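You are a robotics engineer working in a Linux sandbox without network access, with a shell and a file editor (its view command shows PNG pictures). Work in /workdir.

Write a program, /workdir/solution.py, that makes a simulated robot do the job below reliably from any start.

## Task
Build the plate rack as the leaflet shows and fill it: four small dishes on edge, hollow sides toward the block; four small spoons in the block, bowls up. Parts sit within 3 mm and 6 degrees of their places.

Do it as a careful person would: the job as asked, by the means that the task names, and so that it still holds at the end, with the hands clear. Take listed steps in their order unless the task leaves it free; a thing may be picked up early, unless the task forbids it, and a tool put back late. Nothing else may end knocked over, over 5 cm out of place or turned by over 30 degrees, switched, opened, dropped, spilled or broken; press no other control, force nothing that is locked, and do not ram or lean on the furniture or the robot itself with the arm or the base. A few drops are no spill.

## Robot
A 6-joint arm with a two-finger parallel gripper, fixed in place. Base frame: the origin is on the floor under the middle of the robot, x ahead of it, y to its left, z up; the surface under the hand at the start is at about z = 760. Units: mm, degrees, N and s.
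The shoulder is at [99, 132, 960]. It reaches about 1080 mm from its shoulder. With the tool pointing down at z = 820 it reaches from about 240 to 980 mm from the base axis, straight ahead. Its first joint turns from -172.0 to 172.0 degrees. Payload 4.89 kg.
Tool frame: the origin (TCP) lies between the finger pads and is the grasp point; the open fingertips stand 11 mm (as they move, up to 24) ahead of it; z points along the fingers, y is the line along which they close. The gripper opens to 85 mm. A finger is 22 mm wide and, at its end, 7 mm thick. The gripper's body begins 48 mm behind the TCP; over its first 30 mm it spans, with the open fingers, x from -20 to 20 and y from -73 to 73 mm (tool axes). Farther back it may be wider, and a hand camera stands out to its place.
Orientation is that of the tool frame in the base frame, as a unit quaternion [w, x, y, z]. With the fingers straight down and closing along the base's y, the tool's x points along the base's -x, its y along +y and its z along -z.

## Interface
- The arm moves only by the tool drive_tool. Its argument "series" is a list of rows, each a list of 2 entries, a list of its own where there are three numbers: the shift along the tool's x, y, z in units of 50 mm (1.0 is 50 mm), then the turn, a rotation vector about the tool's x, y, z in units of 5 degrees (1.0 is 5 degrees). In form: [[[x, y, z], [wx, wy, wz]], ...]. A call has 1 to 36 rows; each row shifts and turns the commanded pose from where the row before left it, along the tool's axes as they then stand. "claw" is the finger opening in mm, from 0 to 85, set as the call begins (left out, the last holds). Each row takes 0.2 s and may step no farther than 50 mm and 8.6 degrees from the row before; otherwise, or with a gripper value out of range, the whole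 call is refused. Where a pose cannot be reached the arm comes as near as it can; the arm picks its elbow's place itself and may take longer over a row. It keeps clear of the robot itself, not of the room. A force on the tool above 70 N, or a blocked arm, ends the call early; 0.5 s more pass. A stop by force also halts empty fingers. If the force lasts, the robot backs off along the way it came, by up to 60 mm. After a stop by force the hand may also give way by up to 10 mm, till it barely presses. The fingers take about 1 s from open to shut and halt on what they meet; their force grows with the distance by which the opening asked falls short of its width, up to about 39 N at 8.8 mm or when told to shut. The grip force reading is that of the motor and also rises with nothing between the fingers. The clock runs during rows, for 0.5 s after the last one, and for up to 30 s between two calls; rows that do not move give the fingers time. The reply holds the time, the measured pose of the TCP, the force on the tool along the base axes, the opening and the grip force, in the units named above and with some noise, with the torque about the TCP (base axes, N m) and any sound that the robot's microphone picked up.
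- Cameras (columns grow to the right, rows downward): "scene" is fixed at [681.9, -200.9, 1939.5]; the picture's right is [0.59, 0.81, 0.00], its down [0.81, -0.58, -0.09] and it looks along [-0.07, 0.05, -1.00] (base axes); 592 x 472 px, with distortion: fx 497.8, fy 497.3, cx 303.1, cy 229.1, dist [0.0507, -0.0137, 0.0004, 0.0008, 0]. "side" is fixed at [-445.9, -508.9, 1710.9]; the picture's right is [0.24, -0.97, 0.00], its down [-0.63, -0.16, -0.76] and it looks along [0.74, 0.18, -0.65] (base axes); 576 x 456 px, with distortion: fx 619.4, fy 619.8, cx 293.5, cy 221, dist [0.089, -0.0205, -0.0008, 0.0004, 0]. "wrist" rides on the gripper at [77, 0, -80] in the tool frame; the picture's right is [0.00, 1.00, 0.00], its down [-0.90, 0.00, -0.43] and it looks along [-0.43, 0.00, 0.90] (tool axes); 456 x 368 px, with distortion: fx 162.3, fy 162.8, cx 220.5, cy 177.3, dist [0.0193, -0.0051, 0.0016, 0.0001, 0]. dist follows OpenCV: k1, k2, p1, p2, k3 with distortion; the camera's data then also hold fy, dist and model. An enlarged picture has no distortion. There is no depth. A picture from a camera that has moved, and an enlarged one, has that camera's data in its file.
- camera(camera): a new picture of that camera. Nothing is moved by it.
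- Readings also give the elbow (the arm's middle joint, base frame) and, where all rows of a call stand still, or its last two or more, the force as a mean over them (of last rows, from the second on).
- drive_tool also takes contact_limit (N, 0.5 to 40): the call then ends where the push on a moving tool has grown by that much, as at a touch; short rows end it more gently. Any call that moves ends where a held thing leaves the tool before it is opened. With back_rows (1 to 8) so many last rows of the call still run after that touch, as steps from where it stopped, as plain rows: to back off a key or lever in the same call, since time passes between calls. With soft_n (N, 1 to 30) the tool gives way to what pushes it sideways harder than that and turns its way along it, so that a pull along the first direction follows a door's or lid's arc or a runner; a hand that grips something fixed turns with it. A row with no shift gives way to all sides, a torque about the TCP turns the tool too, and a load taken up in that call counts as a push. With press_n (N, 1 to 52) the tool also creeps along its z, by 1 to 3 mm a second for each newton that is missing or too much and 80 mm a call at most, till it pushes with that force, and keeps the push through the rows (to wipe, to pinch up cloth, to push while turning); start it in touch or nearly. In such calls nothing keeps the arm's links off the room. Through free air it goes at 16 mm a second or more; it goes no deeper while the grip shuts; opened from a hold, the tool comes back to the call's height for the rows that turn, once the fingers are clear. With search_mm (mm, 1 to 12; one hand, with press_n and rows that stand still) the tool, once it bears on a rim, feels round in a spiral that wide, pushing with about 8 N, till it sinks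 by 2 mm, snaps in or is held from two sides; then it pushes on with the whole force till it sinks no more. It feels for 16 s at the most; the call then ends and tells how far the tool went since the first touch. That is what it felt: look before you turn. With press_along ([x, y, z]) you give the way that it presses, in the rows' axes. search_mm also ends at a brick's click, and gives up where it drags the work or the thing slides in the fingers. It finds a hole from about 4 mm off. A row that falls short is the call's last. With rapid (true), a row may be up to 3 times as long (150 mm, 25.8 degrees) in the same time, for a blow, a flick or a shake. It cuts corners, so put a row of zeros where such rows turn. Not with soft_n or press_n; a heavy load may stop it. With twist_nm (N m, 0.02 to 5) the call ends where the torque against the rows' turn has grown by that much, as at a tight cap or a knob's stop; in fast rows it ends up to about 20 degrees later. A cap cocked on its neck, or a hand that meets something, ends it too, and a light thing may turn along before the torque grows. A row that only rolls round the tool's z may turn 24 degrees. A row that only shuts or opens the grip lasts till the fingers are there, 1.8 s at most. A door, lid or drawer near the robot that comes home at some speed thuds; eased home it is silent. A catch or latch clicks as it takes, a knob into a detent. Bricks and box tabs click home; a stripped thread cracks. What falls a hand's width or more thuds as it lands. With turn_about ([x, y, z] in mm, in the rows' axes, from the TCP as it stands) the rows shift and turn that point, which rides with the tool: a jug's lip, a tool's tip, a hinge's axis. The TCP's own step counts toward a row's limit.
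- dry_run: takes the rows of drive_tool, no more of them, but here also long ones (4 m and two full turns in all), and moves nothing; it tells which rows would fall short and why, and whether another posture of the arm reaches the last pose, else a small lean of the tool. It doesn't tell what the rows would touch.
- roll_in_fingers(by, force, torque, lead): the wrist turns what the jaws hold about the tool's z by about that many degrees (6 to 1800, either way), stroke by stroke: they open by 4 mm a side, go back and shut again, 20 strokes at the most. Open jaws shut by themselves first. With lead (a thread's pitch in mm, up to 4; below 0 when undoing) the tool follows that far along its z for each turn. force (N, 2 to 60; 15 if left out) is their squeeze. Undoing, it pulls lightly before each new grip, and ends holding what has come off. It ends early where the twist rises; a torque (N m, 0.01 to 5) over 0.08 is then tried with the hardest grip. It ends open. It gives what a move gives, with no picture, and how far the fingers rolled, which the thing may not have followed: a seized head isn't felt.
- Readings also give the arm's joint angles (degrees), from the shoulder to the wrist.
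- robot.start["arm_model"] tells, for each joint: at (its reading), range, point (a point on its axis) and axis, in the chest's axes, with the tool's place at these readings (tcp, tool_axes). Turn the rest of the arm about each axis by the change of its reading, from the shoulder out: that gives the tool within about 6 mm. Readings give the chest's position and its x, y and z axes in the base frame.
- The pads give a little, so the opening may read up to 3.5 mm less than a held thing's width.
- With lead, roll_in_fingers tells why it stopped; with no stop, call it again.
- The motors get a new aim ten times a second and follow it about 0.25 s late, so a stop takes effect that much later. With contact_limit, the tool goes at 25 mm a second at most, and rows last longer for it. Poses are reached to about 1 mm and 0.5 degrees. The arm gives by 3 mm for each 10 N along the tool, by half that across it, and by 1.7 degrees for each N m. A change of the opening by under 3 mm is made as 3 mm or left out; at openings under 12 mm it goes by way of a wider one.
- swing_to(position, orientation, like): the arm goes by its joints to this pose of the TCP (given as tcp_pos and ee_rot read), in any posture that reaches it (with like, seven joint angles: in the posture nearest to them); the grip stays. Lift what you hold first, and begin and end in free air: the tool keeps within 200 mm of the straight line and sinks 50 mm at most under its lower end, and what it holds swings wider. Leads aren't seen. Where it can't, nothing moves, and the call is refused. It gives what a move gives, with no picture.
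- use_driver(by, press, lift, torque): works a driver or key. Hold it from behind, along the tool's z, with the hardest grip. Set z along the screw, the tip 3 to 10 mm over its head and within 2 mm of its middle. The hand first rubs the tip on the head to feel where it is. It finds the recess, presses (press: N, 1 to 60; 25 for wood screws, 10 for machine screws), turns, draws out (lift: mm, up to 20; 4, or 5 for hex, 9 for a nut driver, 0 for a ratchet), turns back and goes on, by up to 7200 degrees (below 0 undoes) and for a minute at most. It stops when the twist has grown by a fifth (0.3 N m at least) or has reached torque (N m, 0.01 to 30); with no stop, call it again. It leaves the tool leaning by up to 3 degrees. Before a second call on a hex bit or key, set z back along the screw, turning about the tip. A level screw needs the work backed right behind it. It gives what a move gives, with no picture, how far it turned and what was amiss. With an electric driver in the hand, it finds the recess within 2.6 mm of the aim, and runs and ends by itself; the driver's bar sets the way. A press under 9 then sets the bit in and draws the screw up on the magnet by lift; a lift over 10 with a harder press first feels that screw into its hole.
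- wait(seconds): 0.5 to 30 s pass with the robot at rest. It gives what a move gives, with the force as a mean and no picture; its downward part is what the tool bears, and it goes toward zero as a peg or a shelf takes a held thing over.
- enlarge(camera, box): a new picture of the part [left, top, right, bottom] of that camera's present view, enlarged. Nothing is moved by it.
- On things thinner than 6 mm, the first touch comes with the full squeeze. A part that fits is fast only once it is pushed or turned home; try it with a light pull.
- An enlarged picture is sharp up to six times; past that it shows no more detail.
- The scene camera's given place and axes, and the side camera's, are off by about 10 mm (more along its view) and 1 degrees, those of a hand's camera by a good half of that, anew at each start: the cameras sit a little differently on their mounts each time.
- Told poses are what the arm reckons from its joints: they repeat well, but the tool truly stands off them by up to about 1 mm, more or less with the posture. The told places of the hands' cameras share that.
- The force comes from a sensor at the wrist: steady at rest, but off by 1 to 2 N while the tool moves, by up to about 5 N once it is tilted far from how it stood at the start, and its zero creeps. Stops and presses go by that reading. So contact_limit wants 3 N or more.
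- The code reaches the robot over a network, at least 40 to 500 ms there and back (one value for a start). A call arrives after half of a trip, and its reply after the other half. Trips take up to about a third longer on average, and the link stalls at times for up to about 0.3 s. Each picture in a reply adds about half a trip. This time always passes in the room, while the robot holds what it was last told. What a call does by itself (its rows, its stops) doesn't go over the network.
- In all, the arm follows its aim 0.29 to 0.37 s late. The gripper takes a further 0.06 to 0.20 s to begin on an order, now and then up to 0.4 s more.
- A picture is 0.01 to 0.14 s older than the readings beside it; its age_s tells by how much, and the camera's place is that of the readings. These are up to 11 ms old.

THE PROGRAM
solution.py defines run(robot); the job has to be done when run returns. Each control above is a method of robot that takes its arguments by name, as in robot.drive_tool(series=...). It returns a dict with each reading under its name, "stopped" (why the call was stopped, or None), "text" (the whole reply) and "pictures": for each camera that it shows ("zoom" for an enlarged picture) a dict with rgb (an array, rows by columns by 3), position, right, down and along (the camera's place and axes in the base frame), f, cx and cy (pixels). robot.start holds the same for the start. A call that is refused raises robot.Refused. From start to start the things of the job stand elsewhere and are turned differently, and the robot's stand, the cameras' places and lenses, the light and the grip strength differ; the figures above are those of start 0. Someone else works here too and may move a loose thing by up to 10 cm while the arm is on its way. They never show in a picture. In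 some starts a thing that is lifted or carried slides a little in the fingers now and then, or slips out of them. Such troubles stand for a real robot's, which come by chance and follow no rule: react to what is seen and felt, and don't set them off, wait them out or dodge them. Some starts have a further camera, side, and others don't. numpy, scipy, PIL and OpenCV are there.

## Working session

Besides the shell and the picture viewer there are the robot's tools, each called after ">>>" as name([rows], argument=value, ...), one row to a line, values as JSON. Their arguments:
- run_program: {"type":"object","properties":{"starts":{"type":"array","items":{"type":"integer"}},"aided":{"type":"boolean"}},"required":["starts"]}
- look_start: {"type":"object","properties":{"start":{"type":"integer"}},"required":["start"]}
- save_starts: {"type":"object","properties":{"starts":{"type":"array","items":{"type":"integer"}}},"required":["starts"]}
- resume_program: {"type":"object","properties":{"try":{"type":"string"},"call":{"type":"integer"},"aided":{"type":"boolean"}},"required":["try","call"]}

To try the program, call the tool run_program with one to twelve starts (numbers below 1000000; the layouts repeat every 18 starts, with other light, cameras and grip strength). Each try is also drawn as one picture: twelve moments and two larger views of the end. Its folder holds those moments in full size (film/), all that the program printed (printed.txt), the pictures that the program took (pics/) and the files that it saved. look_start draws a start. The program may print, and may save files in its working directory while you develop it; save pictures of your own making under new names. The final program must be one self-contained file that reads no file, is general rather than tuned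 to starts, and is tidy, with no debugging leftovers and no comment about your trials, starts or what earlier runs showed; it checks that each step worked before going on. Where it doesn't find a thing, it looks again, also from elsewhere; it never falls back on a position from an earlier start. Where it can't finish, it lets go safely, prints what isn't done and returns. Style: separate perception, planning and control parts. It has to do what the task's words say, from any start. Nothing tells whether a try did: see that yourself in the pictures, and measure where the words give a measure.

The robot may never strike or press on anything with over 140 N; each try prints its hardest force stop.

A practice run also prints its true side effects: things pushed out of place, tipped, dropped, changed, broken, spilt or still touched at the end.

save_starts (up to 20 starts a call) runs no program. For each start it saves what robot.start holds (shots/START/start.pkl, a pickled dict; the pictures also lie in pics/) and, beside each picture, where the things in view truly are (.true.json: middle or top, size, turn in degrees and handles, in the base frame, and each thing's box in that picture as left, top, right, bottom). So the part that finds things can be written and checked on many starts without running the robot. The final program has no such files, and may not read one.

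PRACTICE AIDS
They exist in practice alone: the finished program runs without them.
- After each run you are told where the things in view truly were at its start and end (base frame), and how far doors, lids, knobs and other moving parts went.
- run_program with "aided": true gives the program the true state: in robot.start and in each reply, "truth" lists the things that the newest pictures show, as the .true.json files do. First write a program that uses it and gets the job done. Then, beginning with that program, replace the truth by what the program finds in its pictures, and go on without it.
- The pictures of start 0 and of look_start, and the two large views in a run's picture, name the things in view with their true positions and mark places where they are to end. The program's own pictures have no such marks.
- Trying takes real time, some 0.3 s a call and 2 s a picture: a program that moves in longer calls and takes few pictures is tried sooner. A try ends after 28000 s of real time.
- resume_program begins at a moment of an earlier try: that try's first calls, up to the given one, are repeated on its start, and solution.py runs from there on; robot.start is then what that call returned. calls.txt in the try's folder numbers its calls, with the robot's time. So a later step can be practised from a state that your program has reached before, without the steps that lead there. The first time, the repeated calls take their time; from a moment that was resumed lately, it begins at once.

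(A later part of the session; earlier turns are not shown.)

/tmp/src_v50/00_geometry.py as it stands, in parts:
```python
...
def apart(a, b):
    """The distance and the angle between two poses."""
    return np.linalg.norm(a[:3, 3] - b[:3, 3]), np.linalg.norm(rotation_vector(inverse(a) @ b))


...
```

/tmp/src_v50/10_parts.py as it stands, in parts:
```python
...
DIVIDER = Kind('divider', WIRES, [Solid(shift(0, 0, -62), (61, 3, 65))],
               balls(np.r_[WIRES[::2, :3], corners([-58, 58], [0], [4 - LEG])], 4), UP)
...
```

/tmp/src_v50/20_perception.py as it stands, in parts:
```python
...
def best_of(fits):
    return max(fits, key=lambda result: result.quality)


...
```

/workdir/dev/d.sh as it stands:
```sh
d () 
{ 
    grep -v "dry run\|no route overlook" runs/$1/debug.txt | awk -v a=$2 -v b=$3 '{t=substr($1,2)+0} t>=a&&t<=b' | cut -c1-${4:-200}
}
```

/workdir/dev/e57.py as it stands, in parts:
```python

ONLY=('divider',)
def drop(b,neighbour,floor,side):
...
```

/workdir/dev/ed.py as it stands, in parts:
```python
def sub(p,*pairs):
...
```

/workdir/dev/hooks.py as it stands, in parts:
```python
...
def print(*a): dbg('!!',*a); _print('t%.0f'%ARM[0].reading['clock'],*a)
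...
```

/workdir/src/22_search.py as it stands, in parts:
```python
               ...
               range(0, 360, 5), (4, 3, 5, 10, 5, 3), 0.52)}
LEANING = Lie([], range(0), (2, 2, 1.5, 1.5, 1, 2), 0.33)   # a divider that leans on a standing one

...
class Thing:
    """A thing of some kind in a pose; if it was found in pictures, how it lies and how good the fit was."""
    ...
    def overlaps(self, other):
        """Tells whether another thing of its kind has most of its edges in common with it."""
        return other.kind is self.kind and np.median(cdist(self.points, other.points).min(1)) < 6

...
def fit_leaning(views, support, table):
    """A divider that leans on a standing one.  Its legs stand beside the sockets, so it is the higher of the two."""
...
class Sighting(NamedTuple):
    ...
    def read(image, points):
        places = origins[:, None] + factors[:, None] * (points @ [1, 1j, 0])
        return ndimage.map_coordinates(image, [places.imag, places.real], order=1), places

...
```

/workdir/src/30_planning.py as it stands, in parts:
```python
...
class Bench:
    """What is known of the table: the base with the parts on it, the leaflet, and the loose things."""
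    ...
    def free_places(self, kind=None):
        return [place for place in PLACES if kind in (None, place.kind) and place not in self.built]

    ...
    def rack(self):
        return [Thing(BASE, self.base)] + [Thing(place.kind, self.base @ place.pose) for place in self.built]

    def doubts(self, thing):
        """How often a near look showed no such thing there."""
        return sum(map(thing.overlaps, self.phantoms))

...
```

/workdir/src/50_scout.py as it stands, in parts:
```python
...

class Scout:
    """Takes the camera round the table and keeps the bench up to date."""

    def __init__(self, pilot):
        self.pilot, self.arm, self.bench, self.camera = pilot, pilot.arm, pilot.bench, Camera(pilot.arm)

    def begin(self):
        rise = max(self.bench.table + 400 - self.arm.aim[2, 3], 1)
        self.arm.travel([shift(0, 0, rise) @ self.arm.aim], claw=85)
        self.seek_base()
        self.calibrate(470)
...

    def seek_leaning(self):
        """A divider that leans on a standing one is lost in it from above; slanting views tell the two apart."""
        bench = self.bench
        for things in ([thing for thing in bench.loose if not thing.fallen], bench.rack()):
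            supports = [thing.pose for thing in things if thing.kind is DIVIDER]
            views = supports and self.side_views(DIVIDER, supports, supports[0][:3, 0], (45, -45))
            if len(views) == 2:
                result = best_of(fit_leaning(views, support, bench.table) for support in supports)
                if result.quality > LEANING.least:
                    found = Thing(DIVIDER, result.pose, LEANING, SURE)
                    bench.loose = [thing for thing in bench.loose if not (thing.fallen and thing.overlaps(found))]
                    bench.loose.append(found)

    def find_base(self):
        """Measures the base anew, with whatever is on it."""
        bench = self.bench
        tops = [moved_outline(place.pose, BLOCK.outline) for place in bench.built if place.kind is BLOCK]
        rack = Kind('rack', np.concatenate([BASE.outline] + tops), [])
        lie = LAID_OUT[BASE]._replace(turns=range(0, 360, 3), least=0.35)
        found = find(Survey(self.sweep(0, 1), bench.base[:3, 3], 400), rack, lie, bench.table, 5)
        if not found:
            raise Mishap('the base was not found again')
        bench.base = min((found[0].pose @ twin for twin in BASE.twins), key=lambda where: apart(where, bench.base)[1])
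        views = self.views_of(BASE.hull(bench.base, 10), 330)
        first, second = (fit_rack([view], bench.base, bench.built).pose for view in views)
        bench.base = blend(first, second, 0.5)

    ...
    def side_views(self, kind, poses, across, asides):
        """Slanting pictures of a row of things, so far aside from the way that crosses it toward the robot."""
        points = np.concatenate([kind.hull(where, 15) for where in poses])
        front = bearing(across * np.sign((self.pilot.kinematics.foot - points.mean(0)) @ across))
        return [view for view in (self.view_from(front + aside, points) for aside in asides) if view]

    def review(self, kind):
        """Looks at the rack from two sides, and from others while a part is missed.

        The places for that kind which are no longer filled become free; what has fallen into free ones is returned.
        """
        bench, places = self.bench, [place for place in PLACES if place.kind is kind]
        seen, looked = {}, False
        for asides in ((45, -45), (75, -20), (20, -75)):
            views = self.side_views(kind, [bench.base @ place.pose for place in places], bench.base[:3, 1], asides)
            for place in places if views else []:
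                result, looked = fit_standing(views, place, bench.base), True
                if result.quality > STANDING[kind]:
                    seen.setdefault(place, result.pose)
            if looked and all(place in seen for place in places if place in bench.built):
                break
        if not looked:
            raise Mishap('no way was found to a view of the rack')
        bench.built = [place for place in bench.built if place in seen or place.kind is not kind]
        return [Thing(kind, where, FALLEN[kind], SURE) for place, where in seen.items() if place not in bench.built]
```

```bash
cd /workdir && source dev/d.sh; d 052_start20 680 1830 190 | grep -v "creep True\|follow_base\|fit_rack" | cut -c1-220 | head -90
```

```text
t680 !! drop d 15
t682 grip 20 [ 605.8 -146.8  927.3] F [1.08, 0.34, -0.69] w 20.0 g 0.0  
t687 !! Divider: made a leaner.
t687 == recover divider w 20.0 #5
t734   review divider [99, 100] xx--- 0.56 0.56 0.12 0.10 0.04
t800   stock 8s div 0.52(342,-436,893) div 0.46(299,-478,894) div* 0.82(485,-228,784) div 0.58(256,-333,893)
t800   truth (535,-196,789) tilt 95 (347,-431,833) tilt 6 (302,-475,833) tilt 4
t800 no route view_from [ 109.82 -413.58  927.65] 83 93
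t800 no route view_from [ 206.42 -406.82 1024.23] 83 106
t800 no route view_from [ 131.98 -352.75  949.64] 83 94
t800 no route view_from [ 135.96 -471.04  953.94] 83 107
t831   leaning [115, 116] q0.21 [ 347. -420.  845.] tilt 3
t831   leaning [115, 116] q0.25 [ 303. -461.  843.] tilt 3
t831   leaning [115, 116] q0.12 [ 244. -322.  845.] tilt 4
t850   leaning [117, 118] q0.26 [ 628. -123.  845.] tilt 16
t850   leaning [117, 118] q0.23 [ 615. -137.  841.] tilt 19
t850 == pick divider w 85.3 #6
t869   fit inspect divider* [119, 120, 121, 122] q0.78 n316 [ 0. -0.  1.] [ 0.  0. -1.] [ 485. -230.  784.] tilt 96
t892   fit inspect divider [123, 124, 125, 126] q0.53 n290 [ 0. -1.  1.] [1. 1. 0.] [ 343. -435.  894.] tilt 6
t910   fit inspect divider [127, 128, 129, 130] q0.55 n290 [-0. -1.  1.] [1. 0. 0.] [ 300. -478.  895.] tilt 4
t929   fit inspect divider* [131, 132, 133, 134] q0.75 n316 [ 0. -0. -0.] [0. 0. 0.] [ 486. -230.  784.] tilt 96
t934 == take divider w 15.6  merit -16 rest [  80. -100.] z [ 0. -1. -0.] at [  0.  16. -80.]
t936   fit confirm divider [135] q0.78 n58 [-0.51 -0.06  0.05] [-0.03  0.06  0.13]
t948 grip 0 [ 549.8 -185.7  807.7] F [0.31, -0.32, 0.85] w 6.0 g 29.1  
t953   load [136] q0.80 [-0.59 -0.02 -0.53] [-0.09  0.17  0.01]
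t953 == lay_down  w 6.0 
t959   load [137] q0.81 [ 0.28 -0.    0.  ] [-0.24 -0.1   0.02]
t963   load [138] q0.82 [-0.   -0.02 -0.04] [0.06 0.03 0.02]
t968   creep False [ 0.01 -0.01 13.72] F [1.2, 0.3, -0.3]
t970 grip 16 [ 449.2 -233.   809.9] F [1.7, -0.71, 1.66] w 15.6 g 0.1  
t972 == pick divider w 16.1 #7
t993   fit inspect divider [139, 140, 141, 142] q0.53 n290 [-0.  0.  0.] [ 0. -0. -0.] [ 343. -436.  894.] tilt 6
t997 == take divider w 20.0  merit 17 direct z [ 0.    0.41 -0.91] at [ 0. -3.  6.]
t998   fit confirm divider [143] q0.61 n58 [ 0.1  -0.36 -0.18] [ 0.17 -0.08  0.08]
t1012 grip 0 [ 344.1 -434.2  901. ] F [1.26, 0.96, -0.72] w 5.7 g 28.9  
t1017   load [144] q0.66 [ 0.35 -0.11 -0.21] [-0.19  0.02 -0.01]
t1017 == deliver divider w 5.7 
t1027   load [146] q0.50 [ 0.28 -0.18 -0.32] [ 0.04 -0.2   0.01]
t1044   fit load_stays 75 [147] q0.58 n40 [-0.   -0.08 -0.01] [-0.33 -0.22 -0.11]
t1044 == release divider w 5.7 
t1048 grip 14 [ 579.4 -160.9  899.1] F [0.88, 0.5, -0.68] w 14.0 g 0.1  
t1072   review divider [149, 150] xxx-- 0.52 0.50 0.50 0.07 0.08
t1072 == pick divider w 14.0 #8
t1093   fit inspect divider [151, 152, 153, 154] q0.53 n291 [ 0.  1. -1.] [-0.  0.  0.] [ 299. -479.  894.] tilt 4
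t1097 == take divider w 20.0  merit 17 direct z [ 0.    0.41 -0.91] at [ 0. -3.  6.]
t1098   fit confirm divider [155] q0.52 n58 [0.07 0.1  0.02] [ 0.   -0.16  0.18]
t1112 grip 0 [ 301.8 -476.8  900.4] F [1.57, 0.01, -0.84] w 5.7 g 28.7  
t1115 !! Divider: it is not in the fingers as it should be.
t1115 == recover divider w 0.0 #9
t1116   stop {} [ 301.3 -476.4  935.6] F [0.96, 0.89, -0.62] w 0.0 g 25.6 stopped in row 1: the held thing left the tool; th 
t1118 grip 10 [ 301.3 -476.4  935.6] F [0.97, 0.86, -0.62] w 9.9 g 0.1  
t1164   review divider [161, 162] xxx-- 0.52 0.50 0.50 0.09 0.07
t1230   stock 5s div* 1.00(402,-168,783) div* 0.76(214,-577,784) div 0.57(258,-329,893)
t1230   truth (436,-214,783) tilt 90 (255,-532,784) tilt 91
t1250   leaning [177, 178] q0.06 [ 248. -319.  846.] tilt 10
t1269   leaning [179, 180] q0.24 [ 624. -130.  847.] tilt 7
t1269   leaning [179, 180] q0.21 [ 627. -134.  838.] tilt 25
t1269   leaning [179, 180] q0.21 [ 573. -167.  844.] tilt 2
t1269 == pick divider w 84.8 #10
t1291   fit inspect divider* [181, 182, 183, 184] q0.78 n316 [ 1. -0.  1.] [ 1.  0. -0.] [ 215. -578.  784.] tilt 91
t1316   fit inspect divider* [185, 186, 187, 188] q0.74 n316 [-2.  1.  4.] [ 0. -1.  0.] [ 402. -164.  784.] tilt 90
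t1323 == take divider w 15.6  merit 5 direct z [ 0.   -0.91 -0.42] at [-28.   8.   4.]
t1324   fit confirm divider [189] q0.76 n74 [ 0.49 -0.63  0.31] [ 0.01 -0.19 -0.16]
t1333 grip 0 [ 423.2 -145.9  790.7] F [2.92, 0.03, -1.14] w 5.7 g 29.0  
t1344   load [190] q0.68 [ 0.04 -0.23  1.48] [-2.91  0.34 -0.14]
t1344 == deliver divider w 5.7 
t1354   load [192] q0.54 [ 0.45 -0.12  0.56] [-0.39  0.02 -0.07]
t1371   fit load_stays 77 [193] q0.57 n59 [-0.31  0.38 -1.13] [-0.8  -0.36 -0.08]
t1371 == release divider w 5.7 
t1374 grip 14 [ 562.2 -207.8  896.1] F [1.04, -3.17, 1.44] w 14.0 g 0.0  
t1397   review divider [195, 196] xxxx- 0.53 0.50 0.48 0.51 0.06
t1397 == pick divider w 14.0 #11
t1418   fit inspect divider* [197, 198, 199, 200] q0.82 n316 [-0.  0. -0.] [-0. -0. -0.] [ 215. -578.  785.] tilt 91
t1436   fit inspect divider* [201, 202, 203, 204] q0.78 n316 [ 0. -0.  0.] [-0. -0. -0.] [ 215. -579.  784.] tilt 91
t1442 == take divider w 16.1  merit -5 rest [  80. -100.] z [ 0. -1. -0.] at [-28.  16. -80.]
t1443   fit confirm divider [205] q0.77 n67 [ 0.22 -0.35 -0.21] [ 0.05 -0.15  0.14]
t1453 grip 0 [ 246.  -499.9  802.7] F [-0.04, 0.15, 0.75] w 6.0 g 29.4  
t1457   load [206] q0.48 [ 1.38  0.01 -0.58] [ 0.4  -1.11 -0.01]
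t1457 == lay_down  w 6.0 
t1472   load [207] q0.31 [ 2.8   0.03 -0.18] [-0.11  0.14  0.01]
t1476   load [208] q0.30 [2.26 0.01 0.18] [0.4  0.27 0.  ]
t1481   creep False [-1.56 -0.28 23.75] F [0.0, 0.1, 0.4]
t1484 grip 16 [ 472.5 -210.2  820.6] F [0.39, 0.27, 0.05] w 16.1 g 0.1  
t1486 == pick divider w 16.1 #12
t1506   fit inspect divider* [209, 210, 211, 212] q0.10 n313 [  2.  -3. -87.] [-175.   -0.   -5.] [ 448. -237.  780.] tilt 85
t1506 !! Divider: one is not where it was seen.
t1506 == recover divider w 20.0 #13
t1510 grip 30 [ 467.6 -225.1  925.2] F [1.07, -0.29, -0.68] w 29.9 g 0.1  
t1556   review divider [218, 219] xxxx- 0.50 0.49 0.45 0.49 0.08
t1622   stock 6s div* 0.63(384,-130,763) div 0.44(307,-387,892)
```

```bash
cd /workdir && source dev/d.sh; d 052_start23 200 1260 190 | grep -v "creep True\|follow_base\|fit_rack" | cut -c1-220 | head -90
```

```text
t200   load [34] q0.57 [0.29 0.02 0.06] [-0.07 -0.4   0.02]
t210 !! drop d 9
t212 grip 20 [ 489.6 -500.   931.9] F [0.07, -0.05, 0.28] w 19.9 g 0.1  
t217 !! Divider: made a leaner.
t217 == recover divider w 19.9 #1
t272   review divider [40, 41] ----- 0.05 0.04 0.11 0.01 0.06
t327   stock 8s div 0.47(472,-517,897) div 0.46(406,-583,895) div 0.45(453,-537,895) div 0.44(430,-559,894) div 0.46(560,-313,891) div* 0.42(513,-459,764)
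t327   truth (481,-510,846) tilt 10 (475,-515,833) tilt 6 (454,-536,833) tilt 3 (432,-558,833) tilt 3 (409,-581,833) tilt 3
t358   leaning [56, 57] q0.41 [ 481. -510.  845.] tilt 10
t358   leaning [56, 57] q0.29 [ 425. -562.  838.] tilt 20
t358   leaning [56, 57] q0.27 [ 454. -519.  845.] tilt 2
t358   leaning [56, 57] q0.26 [ 449. -544.  837.] tilt 26
t358   leaning [56, 57] q0.30 [ 566. -318.  840.] tilt 20
t358 == pick divider w 84.7 #2
t378   fit inspect divider* [58, 59, 60, 61] q0.24 n316 [ 0. 12. -1.] [-13.   0.  -4.] [ 514. -458.  777.] tilt 88
t396   fit inspect divider [62, 63, 64, 65] q0.13 n295 [-4.  2. -2.] [-1.  1.  0.] [ 556. -315.  890.] tilt 4
t412   fit inspect divider [66, 67, 68, 69] q0.38 n280 [ 1. -0. -1.] [0. 0. 0.] [ 472. -516.  896.] tilt 4
t428   fit inspect divider [70, 71, 72, 73] q0.45 n280 [-1.  1. -0.] [-0.  0.  1.] [ 453. -539.  895.] tilt 3
t431 == take divider w 20.3  merit 13 direct z [ 0.   -0.41 -0.91] at [0. 3. 6.]
t432   fit confirm divider [74] q0.50 n58 [ 0.64  0.08 -0.33] [-0.27 -0.04  0.27]
t441 grip 0 [ 450.9 -541.6  901.4] F [-0.48, -1.02, -0.18] w 5.5 g 38.1  
t445   load [75] q0.67 [ 1.24 -0.15  0.28] [-0.17  0.17  0.04]
t445 == deliver divider w 5.5 
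t451   stop {} [ 661.2 -323.5 1065.8] F [-0.4, -0.1, -1.7] w 0.0 g 28.0 stopped in row 25: the held thing left the tool; t 
t451 !! Divider: the arm was stopped: stopped in row 25: the held thing left the tool; the commanded pose is now the measured one.
t451 == recover divider w 0.0 #3
t505   review divider [81, 82] ----- 0.05 0.04 0.11 0.01 0.07
t560   stock 9s div 0.51(471,-517,897) div 0.43(406,-583,895) div 0.43(429,-560,893) div* 0.50(474,-516,907) div* 0.45(468,-502,811) div* 0.44(419,-552,793)
t560   truth (481,-510,846) tilt 10 (475,-515,833) tilt 6 (614,1022,3) tilt 90 (431,-558,833) tilt 3 (409,-581,833) tilt 3
t593   leaning [97, 98] q0.50 [ 481. -509.  843.] tilt 9
t593   leaning [97, 98] q0.19 [ 422. -562.  843.] tilt 11
t593   leaning [97, 98] q0.23 [ 431. -559.  845.] tilt 4
t593 == pick divider w 85.1 #4
t610   fit inspect divider* [99, 100, 101, 102] q0.30 n316 [ -0. -14.  10.] [ 6. -0.  0.] [ 411. -560.  781.] tilt 89
t631   fit inspect divider* [103, 104, 105, 106] q0.43 n314 [-1.  1.  1.] [-0. -1. -0.] [ 474. -517.  905.] tilt 10
t635 == take divider w 16.0  merit 12 direct z [ 0.    0.41 -0.91] at [ 0. -7. 16.]
t636   fit confirm divider [107] q0.50 n62 [-0.32  0.22  0.28] [-0.21 -0.08  0.09]
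t647 grip 0 [ 477.  -514.   922.5] F [0.08, -0.26, -0.14] w 6.1 g 37.5  
t651   load [108] q0.45 [ 0.48  0.01 -0.02] [ 0.14 -0.31 -0.02]
t651 == deliver divider w 5.5 
t660   load [110] q0.57 [-0.3  -0.21 -0.45] [-0.07 -0.22 -0.07]
t673   fit load_stays 75 [111] q0.65 n41 [-0.18 -0.35 -0.08] [-0.57 -0.78 -0.03]
t673 == release divider w 6.1 
t676 grip 14 [ 739.9 -240.8  906.4] F [-0.16, -0.36, -0.35] w 14.1 g 0.1  
t711   review divider [113, 114] x---- 0.51 0.05 0.08 0.01 0.06
t711 == pick divider w 14.1 #5
t738 no route views_of [ 331.05 -433.66  815.34] 49 25
t754   fit inspect divider* [118, 119, 120, 121] q0.20 n316 [-0.  3. -1.] [-3. -0.  1.] [ 468. -504.  814.] tilt 65
t754 !! Divider: one is not where it was seen.
t754 == recover divider w 19.9 #6
t758 grip 29.9 [ 294.3 -513.9  843.2] F [-0.55, 0.17, -0.75] w 30.0 g 0.0  
t820   review divider [127, 128] x---- 0.56 0.05 0.08 0.01 0.06
t877   stock 6s div 0.49(471,-518,894) div 0.46(405,-584,895) div 0.41(429,-560,893) div 0.44(546,-327,890) div* 0.46(418,-552,792)
t877   truth (475,-515,833) tilt 6 (614,1022,3) tilt 90 (431,-559,833) tilt 4 (409,-581,833) tilt 4
t907   leaning [143, 144] q0.19 [ 473. -517.  842.] tilt 2
t907   leaning [143, 144] q0.28 [ 424. -561.  839.] tilt 19
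t907   leaning [143, 144] q0.23 [ 425. -558.  847.] tilt 2
t907   leaning [143, 144] q0.24 [ 551. -331.  840.] tilt 21
t940   leaning [145, 146] q0.17 [ 733. -249.  842.] tilt 14
t940 == pick divider w 85.1 #7
t958   fit inspect divider* [147, 148, 149, 150] q0.25 n316 [ -2. -26.  10.] [11. -1. -2.] [ 409. -561.  767.] tilt 96
t978   fit inspect divider [151, 152, 153, 154] q0.12 n292 [-3.  3. -0.] [-2.  1.  0.] [ 542. -328.  891.] tilt 4
t978 !! Divider: one is not where it was seen.
t978 == recover divider w 20.3 #8
t981 grip 30.3 [ 626.9 -368.2  946.3] F [0.49, -0.17, -1.4] w 30.4 g 0.1  
t1035   review divider [160, 161] x---- 0.54 0.05 0.09 0.00 0.06
t1090   stock 5s div 0.49(406,-583,894) div 0.48(471,-518,894) div 0.45(428,-561,895) div* 0.43(516,-456,765) div 0.43(545,-328,890)
t1090   truth (475,-515,833) tilt 6 (614,1022,3) tilt 90 (431,-559,833) tilt 4 (409,-581,833) tilt 4
t1119   leaning [176, 177] q0.26 [ 426. -561.  840.] tilt 19
t1119   leaning [176, 177] q0.18 [ 475. -518.  843.] tilt 5
t1119   leaning [176, 177] q0.21 [ 445. -539.  838.] tilt 26
t1119   leaning [176, 177] q0.23 [ 549. -332.  840.] tilt 21
t1152   leaning [178, 179] q0.18 [ 739. -243.  842.] tilt 14
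t1152 == pick divider w 85.1 #9
t1173   fit inspect divider* [180, 181, 182, 183] q0.27 n316 [-1. -0. -0.] [-0.  0.  3.] [ 517. -457.  766.] tilt 92
t1190   fit inspect divider [184, 185, 186, 187] q0.42 n289 [-1.  1. -0.] [0. 0. 0.] [ 471. -519.  894.] tilt 6
t1193 == take divider w 20.3  merit 18 direct z [ 0.    0.41 -0.91] at [ 0. -3.  6.]
t1194   fit confirm divider [188] q0.56 n57 [ 0.35 -0.22 -0.16] [ 0.17 -0.19 -0.1 ]
t1202 grip 0 [ 472.6 -518.   900.9] F [0.31, -0.37, -0.22] w 5.5 g 37.9  
t1204   stop {'contact_limit': 12} [ 472.7 -517.7  926.3] F [0.3, 0.1, -1.2] w 0.0 g 28.7 stopped in row 6: the held thing left the tool; th 
t1204 !! Divider: it does not come up.
t1204 == recover divider w 0.0 #10
t1207 grip 10 [ 472.7 -517.8  926.4] F [0.37, -0.05, -0.98] w 10.1 g 0.1  
```

```bash
cd /workdir && source dev/d.sh; for s in 12 13 14 15 16 17 18 19 20 21 22 23; do grep -E "leaning|fit inspect divider\*|== take|truth" runs/052_start$s/debug.txt | awk -v s=$s '/leaning/{split($0,a,"q"); q=substr(a[2],1,4)+0; if(q>0.33)print s,$0; next} /fit inspect/{if($0 !~ /tilt (8|9)[0-9]/ && $0 !~ /tilt [67][0-9]/ && $0 !~ /tilt 1[0-9][0-9]/)print s,$0}' | cut -c1-150; done | head -90; d 052_start20 1620 2400 200 | grep -v "creep True\|follow_base\|fit_rack\|no route" | head -40
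```

```text
12 t499   leaning [64, 65] q0.41 [ 287. -495.  845.] tilt 16
12 t700   fit inspect divider* [88, 89, 90, 91] q0.48 n315 [ 1. -1.  2.] [ 0. -0. -1.] [ 274. -507.  907.] tilt 15
13 t334   leaning [52, 53] q0.53 [ 483. -436.  844.] tilt 13
13 t357   fit inspect divider* [54, 55, 56, 57] q0.18 n316 [ -1. -14.  -4.] [ 9. -0.  1.] [ 471. -439.  868.] tilt 49
13 t372   fit inspect divider* [58, 59, 60, 61] q0.53 n314 [-0.  1.  2.] [-0. -1.  0.] [ 472. -447.  906.] tilt 14
13 t757   leaning [115, 116] q0.58 [ 714. -179.  843.] tilt 8
13 t776   fit inspect divider* [117, 118, 119, 120] q0.50 n294 [ 1. -1. -2.] [-0. -0. -0.] [ 708. -186.  903.] tilt 8
14 t444   leaning [59, 60] q0.55 [ 414. -434.  843.] tilt 17
14 t547   fit inspect divider* [70, 71, 72, 73] q0.59 n314 [-1.  1.  1.] [-0. -1. -0.] [ 401. -448.  903.] tilt 17
14 t1554   leaning [197, 198] q0.34 [ 343. -494.  845.] tilt 5
14 t1576   leaning [199, 200] q0.53 [ 626. -210.  841.] tilt 19
14 t1627   fit inspect divider* [205, 206, 207, 208] q0.28 n286 [ -4. -10.  -2.] [-2.  1.  1.] [ 349. -494.  906.] tilt 7
14 t1649   fit inspect divider* [209, 210, 211, 212] q0.52 n316 [-0. -0.  0.] [-0. -1.  0.] [ 642. -197.  900.] tilt 19
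14 t2116   fit inspect divider* [260, 261, 262, 263] q0.21 n289 [-2.  9.  2.] [3. 0. 1.] [ 334. -507.  909.] tilt 1
14 t2205   fit inspect divider* [272, 273, 274, 275] q0.32 n281 [-5.  4.  1.] [-1.  1.  0.] [ 334. -513.  909.] tilt 2
15 t413   leaning [64, 65] q0.49 [ 458. -462.  845.] tilt 8
15 t413   leaning [64, 65] q0.36 [ 423. -490.  839.] tilt 22
15 t598   fit inspect divider* [88, 89, 90, 91] q0.48 n303 [-0. -0.  2.] [ 1. -0.  0.] [ 453. -468.  908.] tilt 7
15 t944   leaning [139, 140] q0.49 [ 643. -245.  837.] tilt 15
15 t965   fit inspect divider* [141, 142, 143, 144] q0.16 n314 [ 2. -6. -1.] [ 4.  2. -1.] [ 351. -384.  900.] tilt 13
15 t980   fit inspect divider* [145, 146, 147, 148] q0.49 n315 [ 0. -0. -0.] [ 1. -0.  0.] [ 655. -234.  897.] tilt 15
16 t480   leaning [64, 65] q0.37 [ 424. -565.  837.] tilt 27
16 t480   leaning [64, 65] q0.38 [ 345. -411.  845.] tilt 2
16 t1064   leaning [135, 136] q0.51 [ 648. -312.  844.] tilt 5
16 t1086   fit inspect divider* [137, 138, 139, 140] q0.16 n315 [ 2. -4.  2.] [2. 2. 2.] [ 352. -455.  899.] tilt 13
16 t1106   fit inspect divider* [141, 142, 143, 144] q0.49 n298 [-0.  1.  2.] [-1. -1.  1.] [ 653. -308.  907.] tilt 6
17 t326   leaning [51, 52] q0.35 [ 320. -529.  838.] tilt 26
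17 t635   leaning [92, 93] q0.47 [ 349. -493.  844.] tilt 10
17 t885   leaning [130, 131] q0.48 [ 350. -493.  845.] tilt 11
17 t956   fit inspect divider* [136, 137, 138, 139] q0.23 n297 [ 8. -3. 10.] [ 2.  4. -2.] [ 250. -414.  908.] tilt 12
17 t1739   leaning [228, 229] q0.42 [ 571. -261.  840.] tilt 12
17 t1778   fit inspect divider* [234, 235, 236, 237] q0.53 n297 [ 1. -2. -2.] [ 3. -0. -0.] [ 580. -255.  899.] tilt 9
17 t2381   leaning [324, 325] q0.50 [ 551. -281.  841.] tilt 21
17 t2406   fit inspect divider* [326, 327, 328, 329] q0.55 n316 [ 1.  0. -0.] [ 0. -0. -0.] [ 567. -266.  899.] tilt 21
18 t408   fit inspect divider* [54, 55, 56, 57] q0.65 n316 [-0.  0.  0.] [-1.  0. -0.] [ 432. -406.  843.] tilt 50
18 t963   leaning [119, 120] q0.44 [ 645. -184.  840.] tilt 22
18 t985   fit inspect divider* [121, 122, 123, 124] q0.51 n316 [ 0.  0. -0.] [ 1. -1. -0.] [ 659. -165.  898.] tilt 21
19 t317   leaning [52, 53] q0.49 [ 371. -398.  843.] tilt 12
19 t339   fit inspect divider* [54, 55, 56, 57] q0.50 n314 [-1.  1.  2.] [-1. -1. -1.] [ 362. -409.  906.] tilt 12
19 t876   leaning [134, 135] q0.44 [ 562. -197.  845.] tilt 5
19 t895   fit inspect divider* [136, 137, 138, 139] q0.14 n312 [12. -9. -0.] [ 6.  3. -1.] [ 257. -337.  900.] tilt 13
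19 t911   fit inspect divider* [140, 141, 142, 143] q0.44 n298 [ 0.  1. -1.] [-1.  0.  1.] [ 567. -193.  906.] tilt 6
20 t459   leaning [64, 65] q0.47 [ 354. -421.  844.] tilt 17
20 t648   fit inspect divider* [88, 89, 90, 91] q0.59 n314 [ 0. -1.  0.] [ 0.  0. -0.] [ 342. -433.  904.] tilt 17
21 t401   leaning [66, 67] q0.52 [ 378. -400.  844.] tilt 15
21 t422   fit inspect divider* [68, 69, 70, 71] q0.52 n313 [-0.  0.  2.] [-1.  0. -1.] [ 367. -412.  906.] tilt 16
21 t848   leaning [133, 134] q0.44 [ 579. -201.  842.] tilt 20
21 t866   fit inspect divider* [135, 136, 137, 138] q0.47 n316 [0. 0. 0.] [-0. -0.  0.] [ 595. -186.  901.] tilt 20
22 t326   leaning [52, 53] q0.56 [ 484. -502.  842.] tilt 19
22 t348   fit inspect divider* [54, 55, 56, 57] q0.59 n316 [ 0. -0.  0.] [-0. -0. -0.] [ 470. -516.  901.] tilt 20
22 t883   leaning [129, 130] q0.49 [ 667. -319.  843.] tilt 12
22 t904   fit inspect divider* [131, 132, 133, 134] q0.08 n284 [ 3. -0.  5.] [ 0. -2. -0.] [ 468. -552.  905.] tilt 11
22 t920   fit inspect divider* [135, 136, 137, 138] q0.54 n305 [ 0. -1. -0.] [1. 0. 0.] [ 677. -311.  904.] tilt 11
23 t358   leaning [56, 57] q0.41 [ 481. -510.  845.] tilt 10
23 t593   leaning [97, 98] q0.50 [ 481. -509.  843.] tilt 9
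23 t631   fit inspect divider* [103, 104, 105, 106] q0.43 n314 [-1.  1.  1.] [-0. -1. -0.] [ 474. -517.  905.] tilt 10
23 t1980   leaning [287, 288] q0.50 [ 698. -272.  841.] tilt 19
23 t2002   fit inspect divider* [289, 290, 291, 292] q0.46 n316 [-0. -0.  0.] [ 0. -0.  0.] [ 713. -258.  900.] tilt 19
23 t3116   fit inspect divider* [449, 450, 451, 452] q0.48 n283 [ -2.   1. -16.] [-8.  1. -1.] [ 688. -280.  893.] tilt 0
23 t3131   fit inspect divider* [453, 454, 455, 456] q0.50 n287 [-0.  0. -0.] [ 0. -0.  0.] [ 688. -280.  892.] tilt 1
t1622   stock 6s div* 0.63(384,-130,763) div 0.44(307,-387,892)
t1622   truth (410,-183,782) tilt 106
t1644   leaning [234, 235] q0.05 [ 304. -387.  838.] tilt 23
t1670   leaning [236, 237] q0.22 [ 631. -125.  842.] tilt 17
t1670   leaning [236, 237] q0.23 [ 626. -134.  839.] tilt 25
t1670   leaning [236, 237] q0.25 [ 568. -163.  845.] tilt 1
t1670   leaning [236, 237] q0.19 [ 553. -178.  844.] tilt 6
t1670 == pick divider w 84.8 #14
t1693   fit inspect divider* [238, 239, 240, 241] q0.68 n316 [-0.  0. -1.] [ 1. -0. -0.] [ 385. -131.  764.] tilt 108
t1712   fit inspect divider [242, 243, 244, 245] q0.11 n307 [-1.  4.  1.] [-3. -1.  2.] [ 304. -385.  894.] tilt 8
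t1731   fit inspect divider* [246, 247, 248, 249] q0.62 n316 [-0.  1. -0.] [0. 0. 0.] [ 385. -130.  765.] tilt 108
t1742 == take divider w 16.1  merit -3 rest [186.   0.] z [ 0.   -0.94  0.34] at [  0.  15. -86.]
t1743   fit confirm divider [250] q0.72 n62 [ 0.25  0.08 -0.1 ] [-0.03  0.1   0.17]
t1752 grip 0 [ 418.1 -200.4  805.7] F [-0.12, -0.82, 0.61] w 6.0 g 29.2  
t1756   load [251] q0.80 [-0.   -0.03 -0.18] [0.16 0.3  0.01]
t1756 == lay_down  w 6.0 
t1764   load [252] q0.81 [-0.34 -0.02  0.14] [0.15 0.1  0.08]
t1767   load [253] q0.80 [ 0.06 -0.04 -0.06] [0.1  0.05 0.08]
t1773   creep False [-0.15  0.65  9.8 ] F [1.5, 1.1, -0.8]
t1775 grip 16 [ 441.5 -256.9  806.3] F [0.72, 0.08, 1.71] w 16.1 g 0.1  
t1777 == pick divider w 16.1 #15
t1795   fit inspect divider* [254, 255, 256, 257] q0.76 n316 [-1.  1.  1.] [ 0. -1.  0.] [ 369. -306.  784.] tilt 90
t1804 !! Divider: the arm fell short.
t1804 == recover divider w 9.6 #16
t1806   stop {'claw': 19.6} [ 330.  -301.4  830.6] F [4.48, 0.09, 68.49] w 18.5 g 0.0 stopped in row 1: the force on the tool passed its 
t1808 grip 19.6 [ 329.7 -300.9  829.4] F [0.41, -1.18, 2.96] w 8.8 g 0.0  
t1857   review divider [263, 264] xxxx- 0.51 0.48 0.46 0.48 0.07
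t1923   stock 8s div* 1.00(369,-305,783)
t1923   truth (419,-272,783) tilt 90
t1949   leaning [279, 280] q0.21 [ 603. -143.  837.] tilt 22
t1949   leaning [279, 280] q0.24 [ 594. -146.  845.] tilt 6
t1949   leaning [279, 280] q0.25 [ 575. -162.  845.] tilt 4
t1949   leaning [279, 280] q0.20 [ 554. -179.  844.] tilt 5
t1949 == pick divider w 85.3 #17
t1972   fit inspect divider* [281, 282, 283, 284] q0.76 n316 [-0. -0. -0.] [-0.  0.  0.] [ 369. -306.  784.] tilt 90
t1981 !! Divider: the arm fell short.
t1981 == recover divider w 10.4 #18
t1984   stop {'claw': 20.4} [ 329.4 -301.9  830.6] F [-4.23, 1.27, 68.54] w 18.5 g 0.9 stopped in row 1: the force on the tool passed its 
t1985 grip 20.4 [ 329.7 -301.1  829.8] F [0.5, -0.76, 6.76] w 9.9 g 0.1  
t2034   review divider [290, 291] xxxx- 0.50 0.45 0.45 0.49 0.08
```

```bash
cd /workdir && cat > /tmp/edit3.py <<'EOF'
exec(open('/workdir/dev/ed.py').read())
sub('src/22_search.py',
("(2, 2, 1.5, 1.5, 1, 2), 0.33)", "(2, 2, 1.5, 1.5, 1, 2), 0.39)"))
sub('src/50_scout.py',
(("    def seek_leaning(self):","    def find_base(self):"), '''    def seek_leaning(self):
        """A divider that leans on a standing one is lost in it from above; slanting views tell the two apart."""
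        bench = self.bench
        plain = [thing for thing in bench.loose if thing.kind is DIVIDER and (not thing.fallen or thing.quality > 0.6)]
        if len(plain) >= len(bench.free_places(DIVIDER)):
            return
        groups = [thing.pose for thing in plain if not thing.fallen], [thing.pose for thing in bench.rack()[1:]]
        for asides, supports in itertools.product(SLANTS, filter(None, groups)):
            views = self.side_views(DIVIDER, supports, supports[0][:3, 0], asides)
            result = len(views) == 2 and best_of(fit_leaning(views, support, bench.table) for support in supports)
            if result and result.quality > LEANING.least:
                found = Thing(DIVIDER, result.pose, LEANING, result.quality)
                bench.loose = [thing for thing in bench.loose if not (thing.fallen and thing.overlaps(found))] + [found]
                return

'''),
("        for asides in ((45, -45), (75, -20), (20, -75)):\n", "        for asides in SLANTS:\n"),
('''

class Scout:''','''
SLANTS = ((45, -45), (75, -20), (20, -75))  # pairs of directions from which to look into a row of things


class Scout:'''))
EOF
python3 /tmp/edit3.py; sed -n 1,14p src/50_scout.py
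```

```text
# ----------------------------------------------------------------------------------------
# The job: looking round
# ----------------------------------------------------------------------------------------

SLANTS = ((45, -45), (75, -20), (20, -75))  # pairs of directions from which to look into a row of things


class Scout:
    """Takes the camera round the table and keeps the bench up to date."""

    def __init__(self, pilot):
        self.pilot, self.arm, self.bench, self.camera = pilot, pilot.arm, pilot.bench, Camera(pilot.arm)
```

```bash
cd /workdir && cat > /tmp/edit4.py <<'EOF'
exec(open('/workdir/dev/ed.py').read())
sub('src/50_scout.py',
(("            result = len(views) == 2 and","    def find_base(self):"), '''            fits = [fit_leaning(views, support, bench.table) for support in supports if len(views) == 2]
            for result in sorted(fits, key=lambda result: -result.quality):
                found = Thing(DIVIDER, result.pose, LEANING, result.quality)
                if found.quality > LEANING.least and not bench.doubts(found):
                    bench.loose = [thing for thing in bench.loose if not (thing.fallen and thing.overlaps(found))]
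                    return bench.loose.append(found)

'''))
EOF
python3 /tmp/edit4.py; sed -i "s/^ONLY=('divider',)/PATIENCE=6/" dev/e57.py && cat >> dev/e57.py <<'EOF'
_next=Bench.next_place
class Enough(Exception): pass
def next_place(self):
    p=_next(self)
    if p.kind is not DIVIDER: raise Enough()
    return p
Bench.next_place=next_place
_run2=run
def run(robot):
    try: _run2(robot)
    except Enough: print('dividers done')
EOF
dev/mk.sh dev/e57.py && rm -rf runs/043_* runs/044_* runs/046_*
```

```text
(no output)
```

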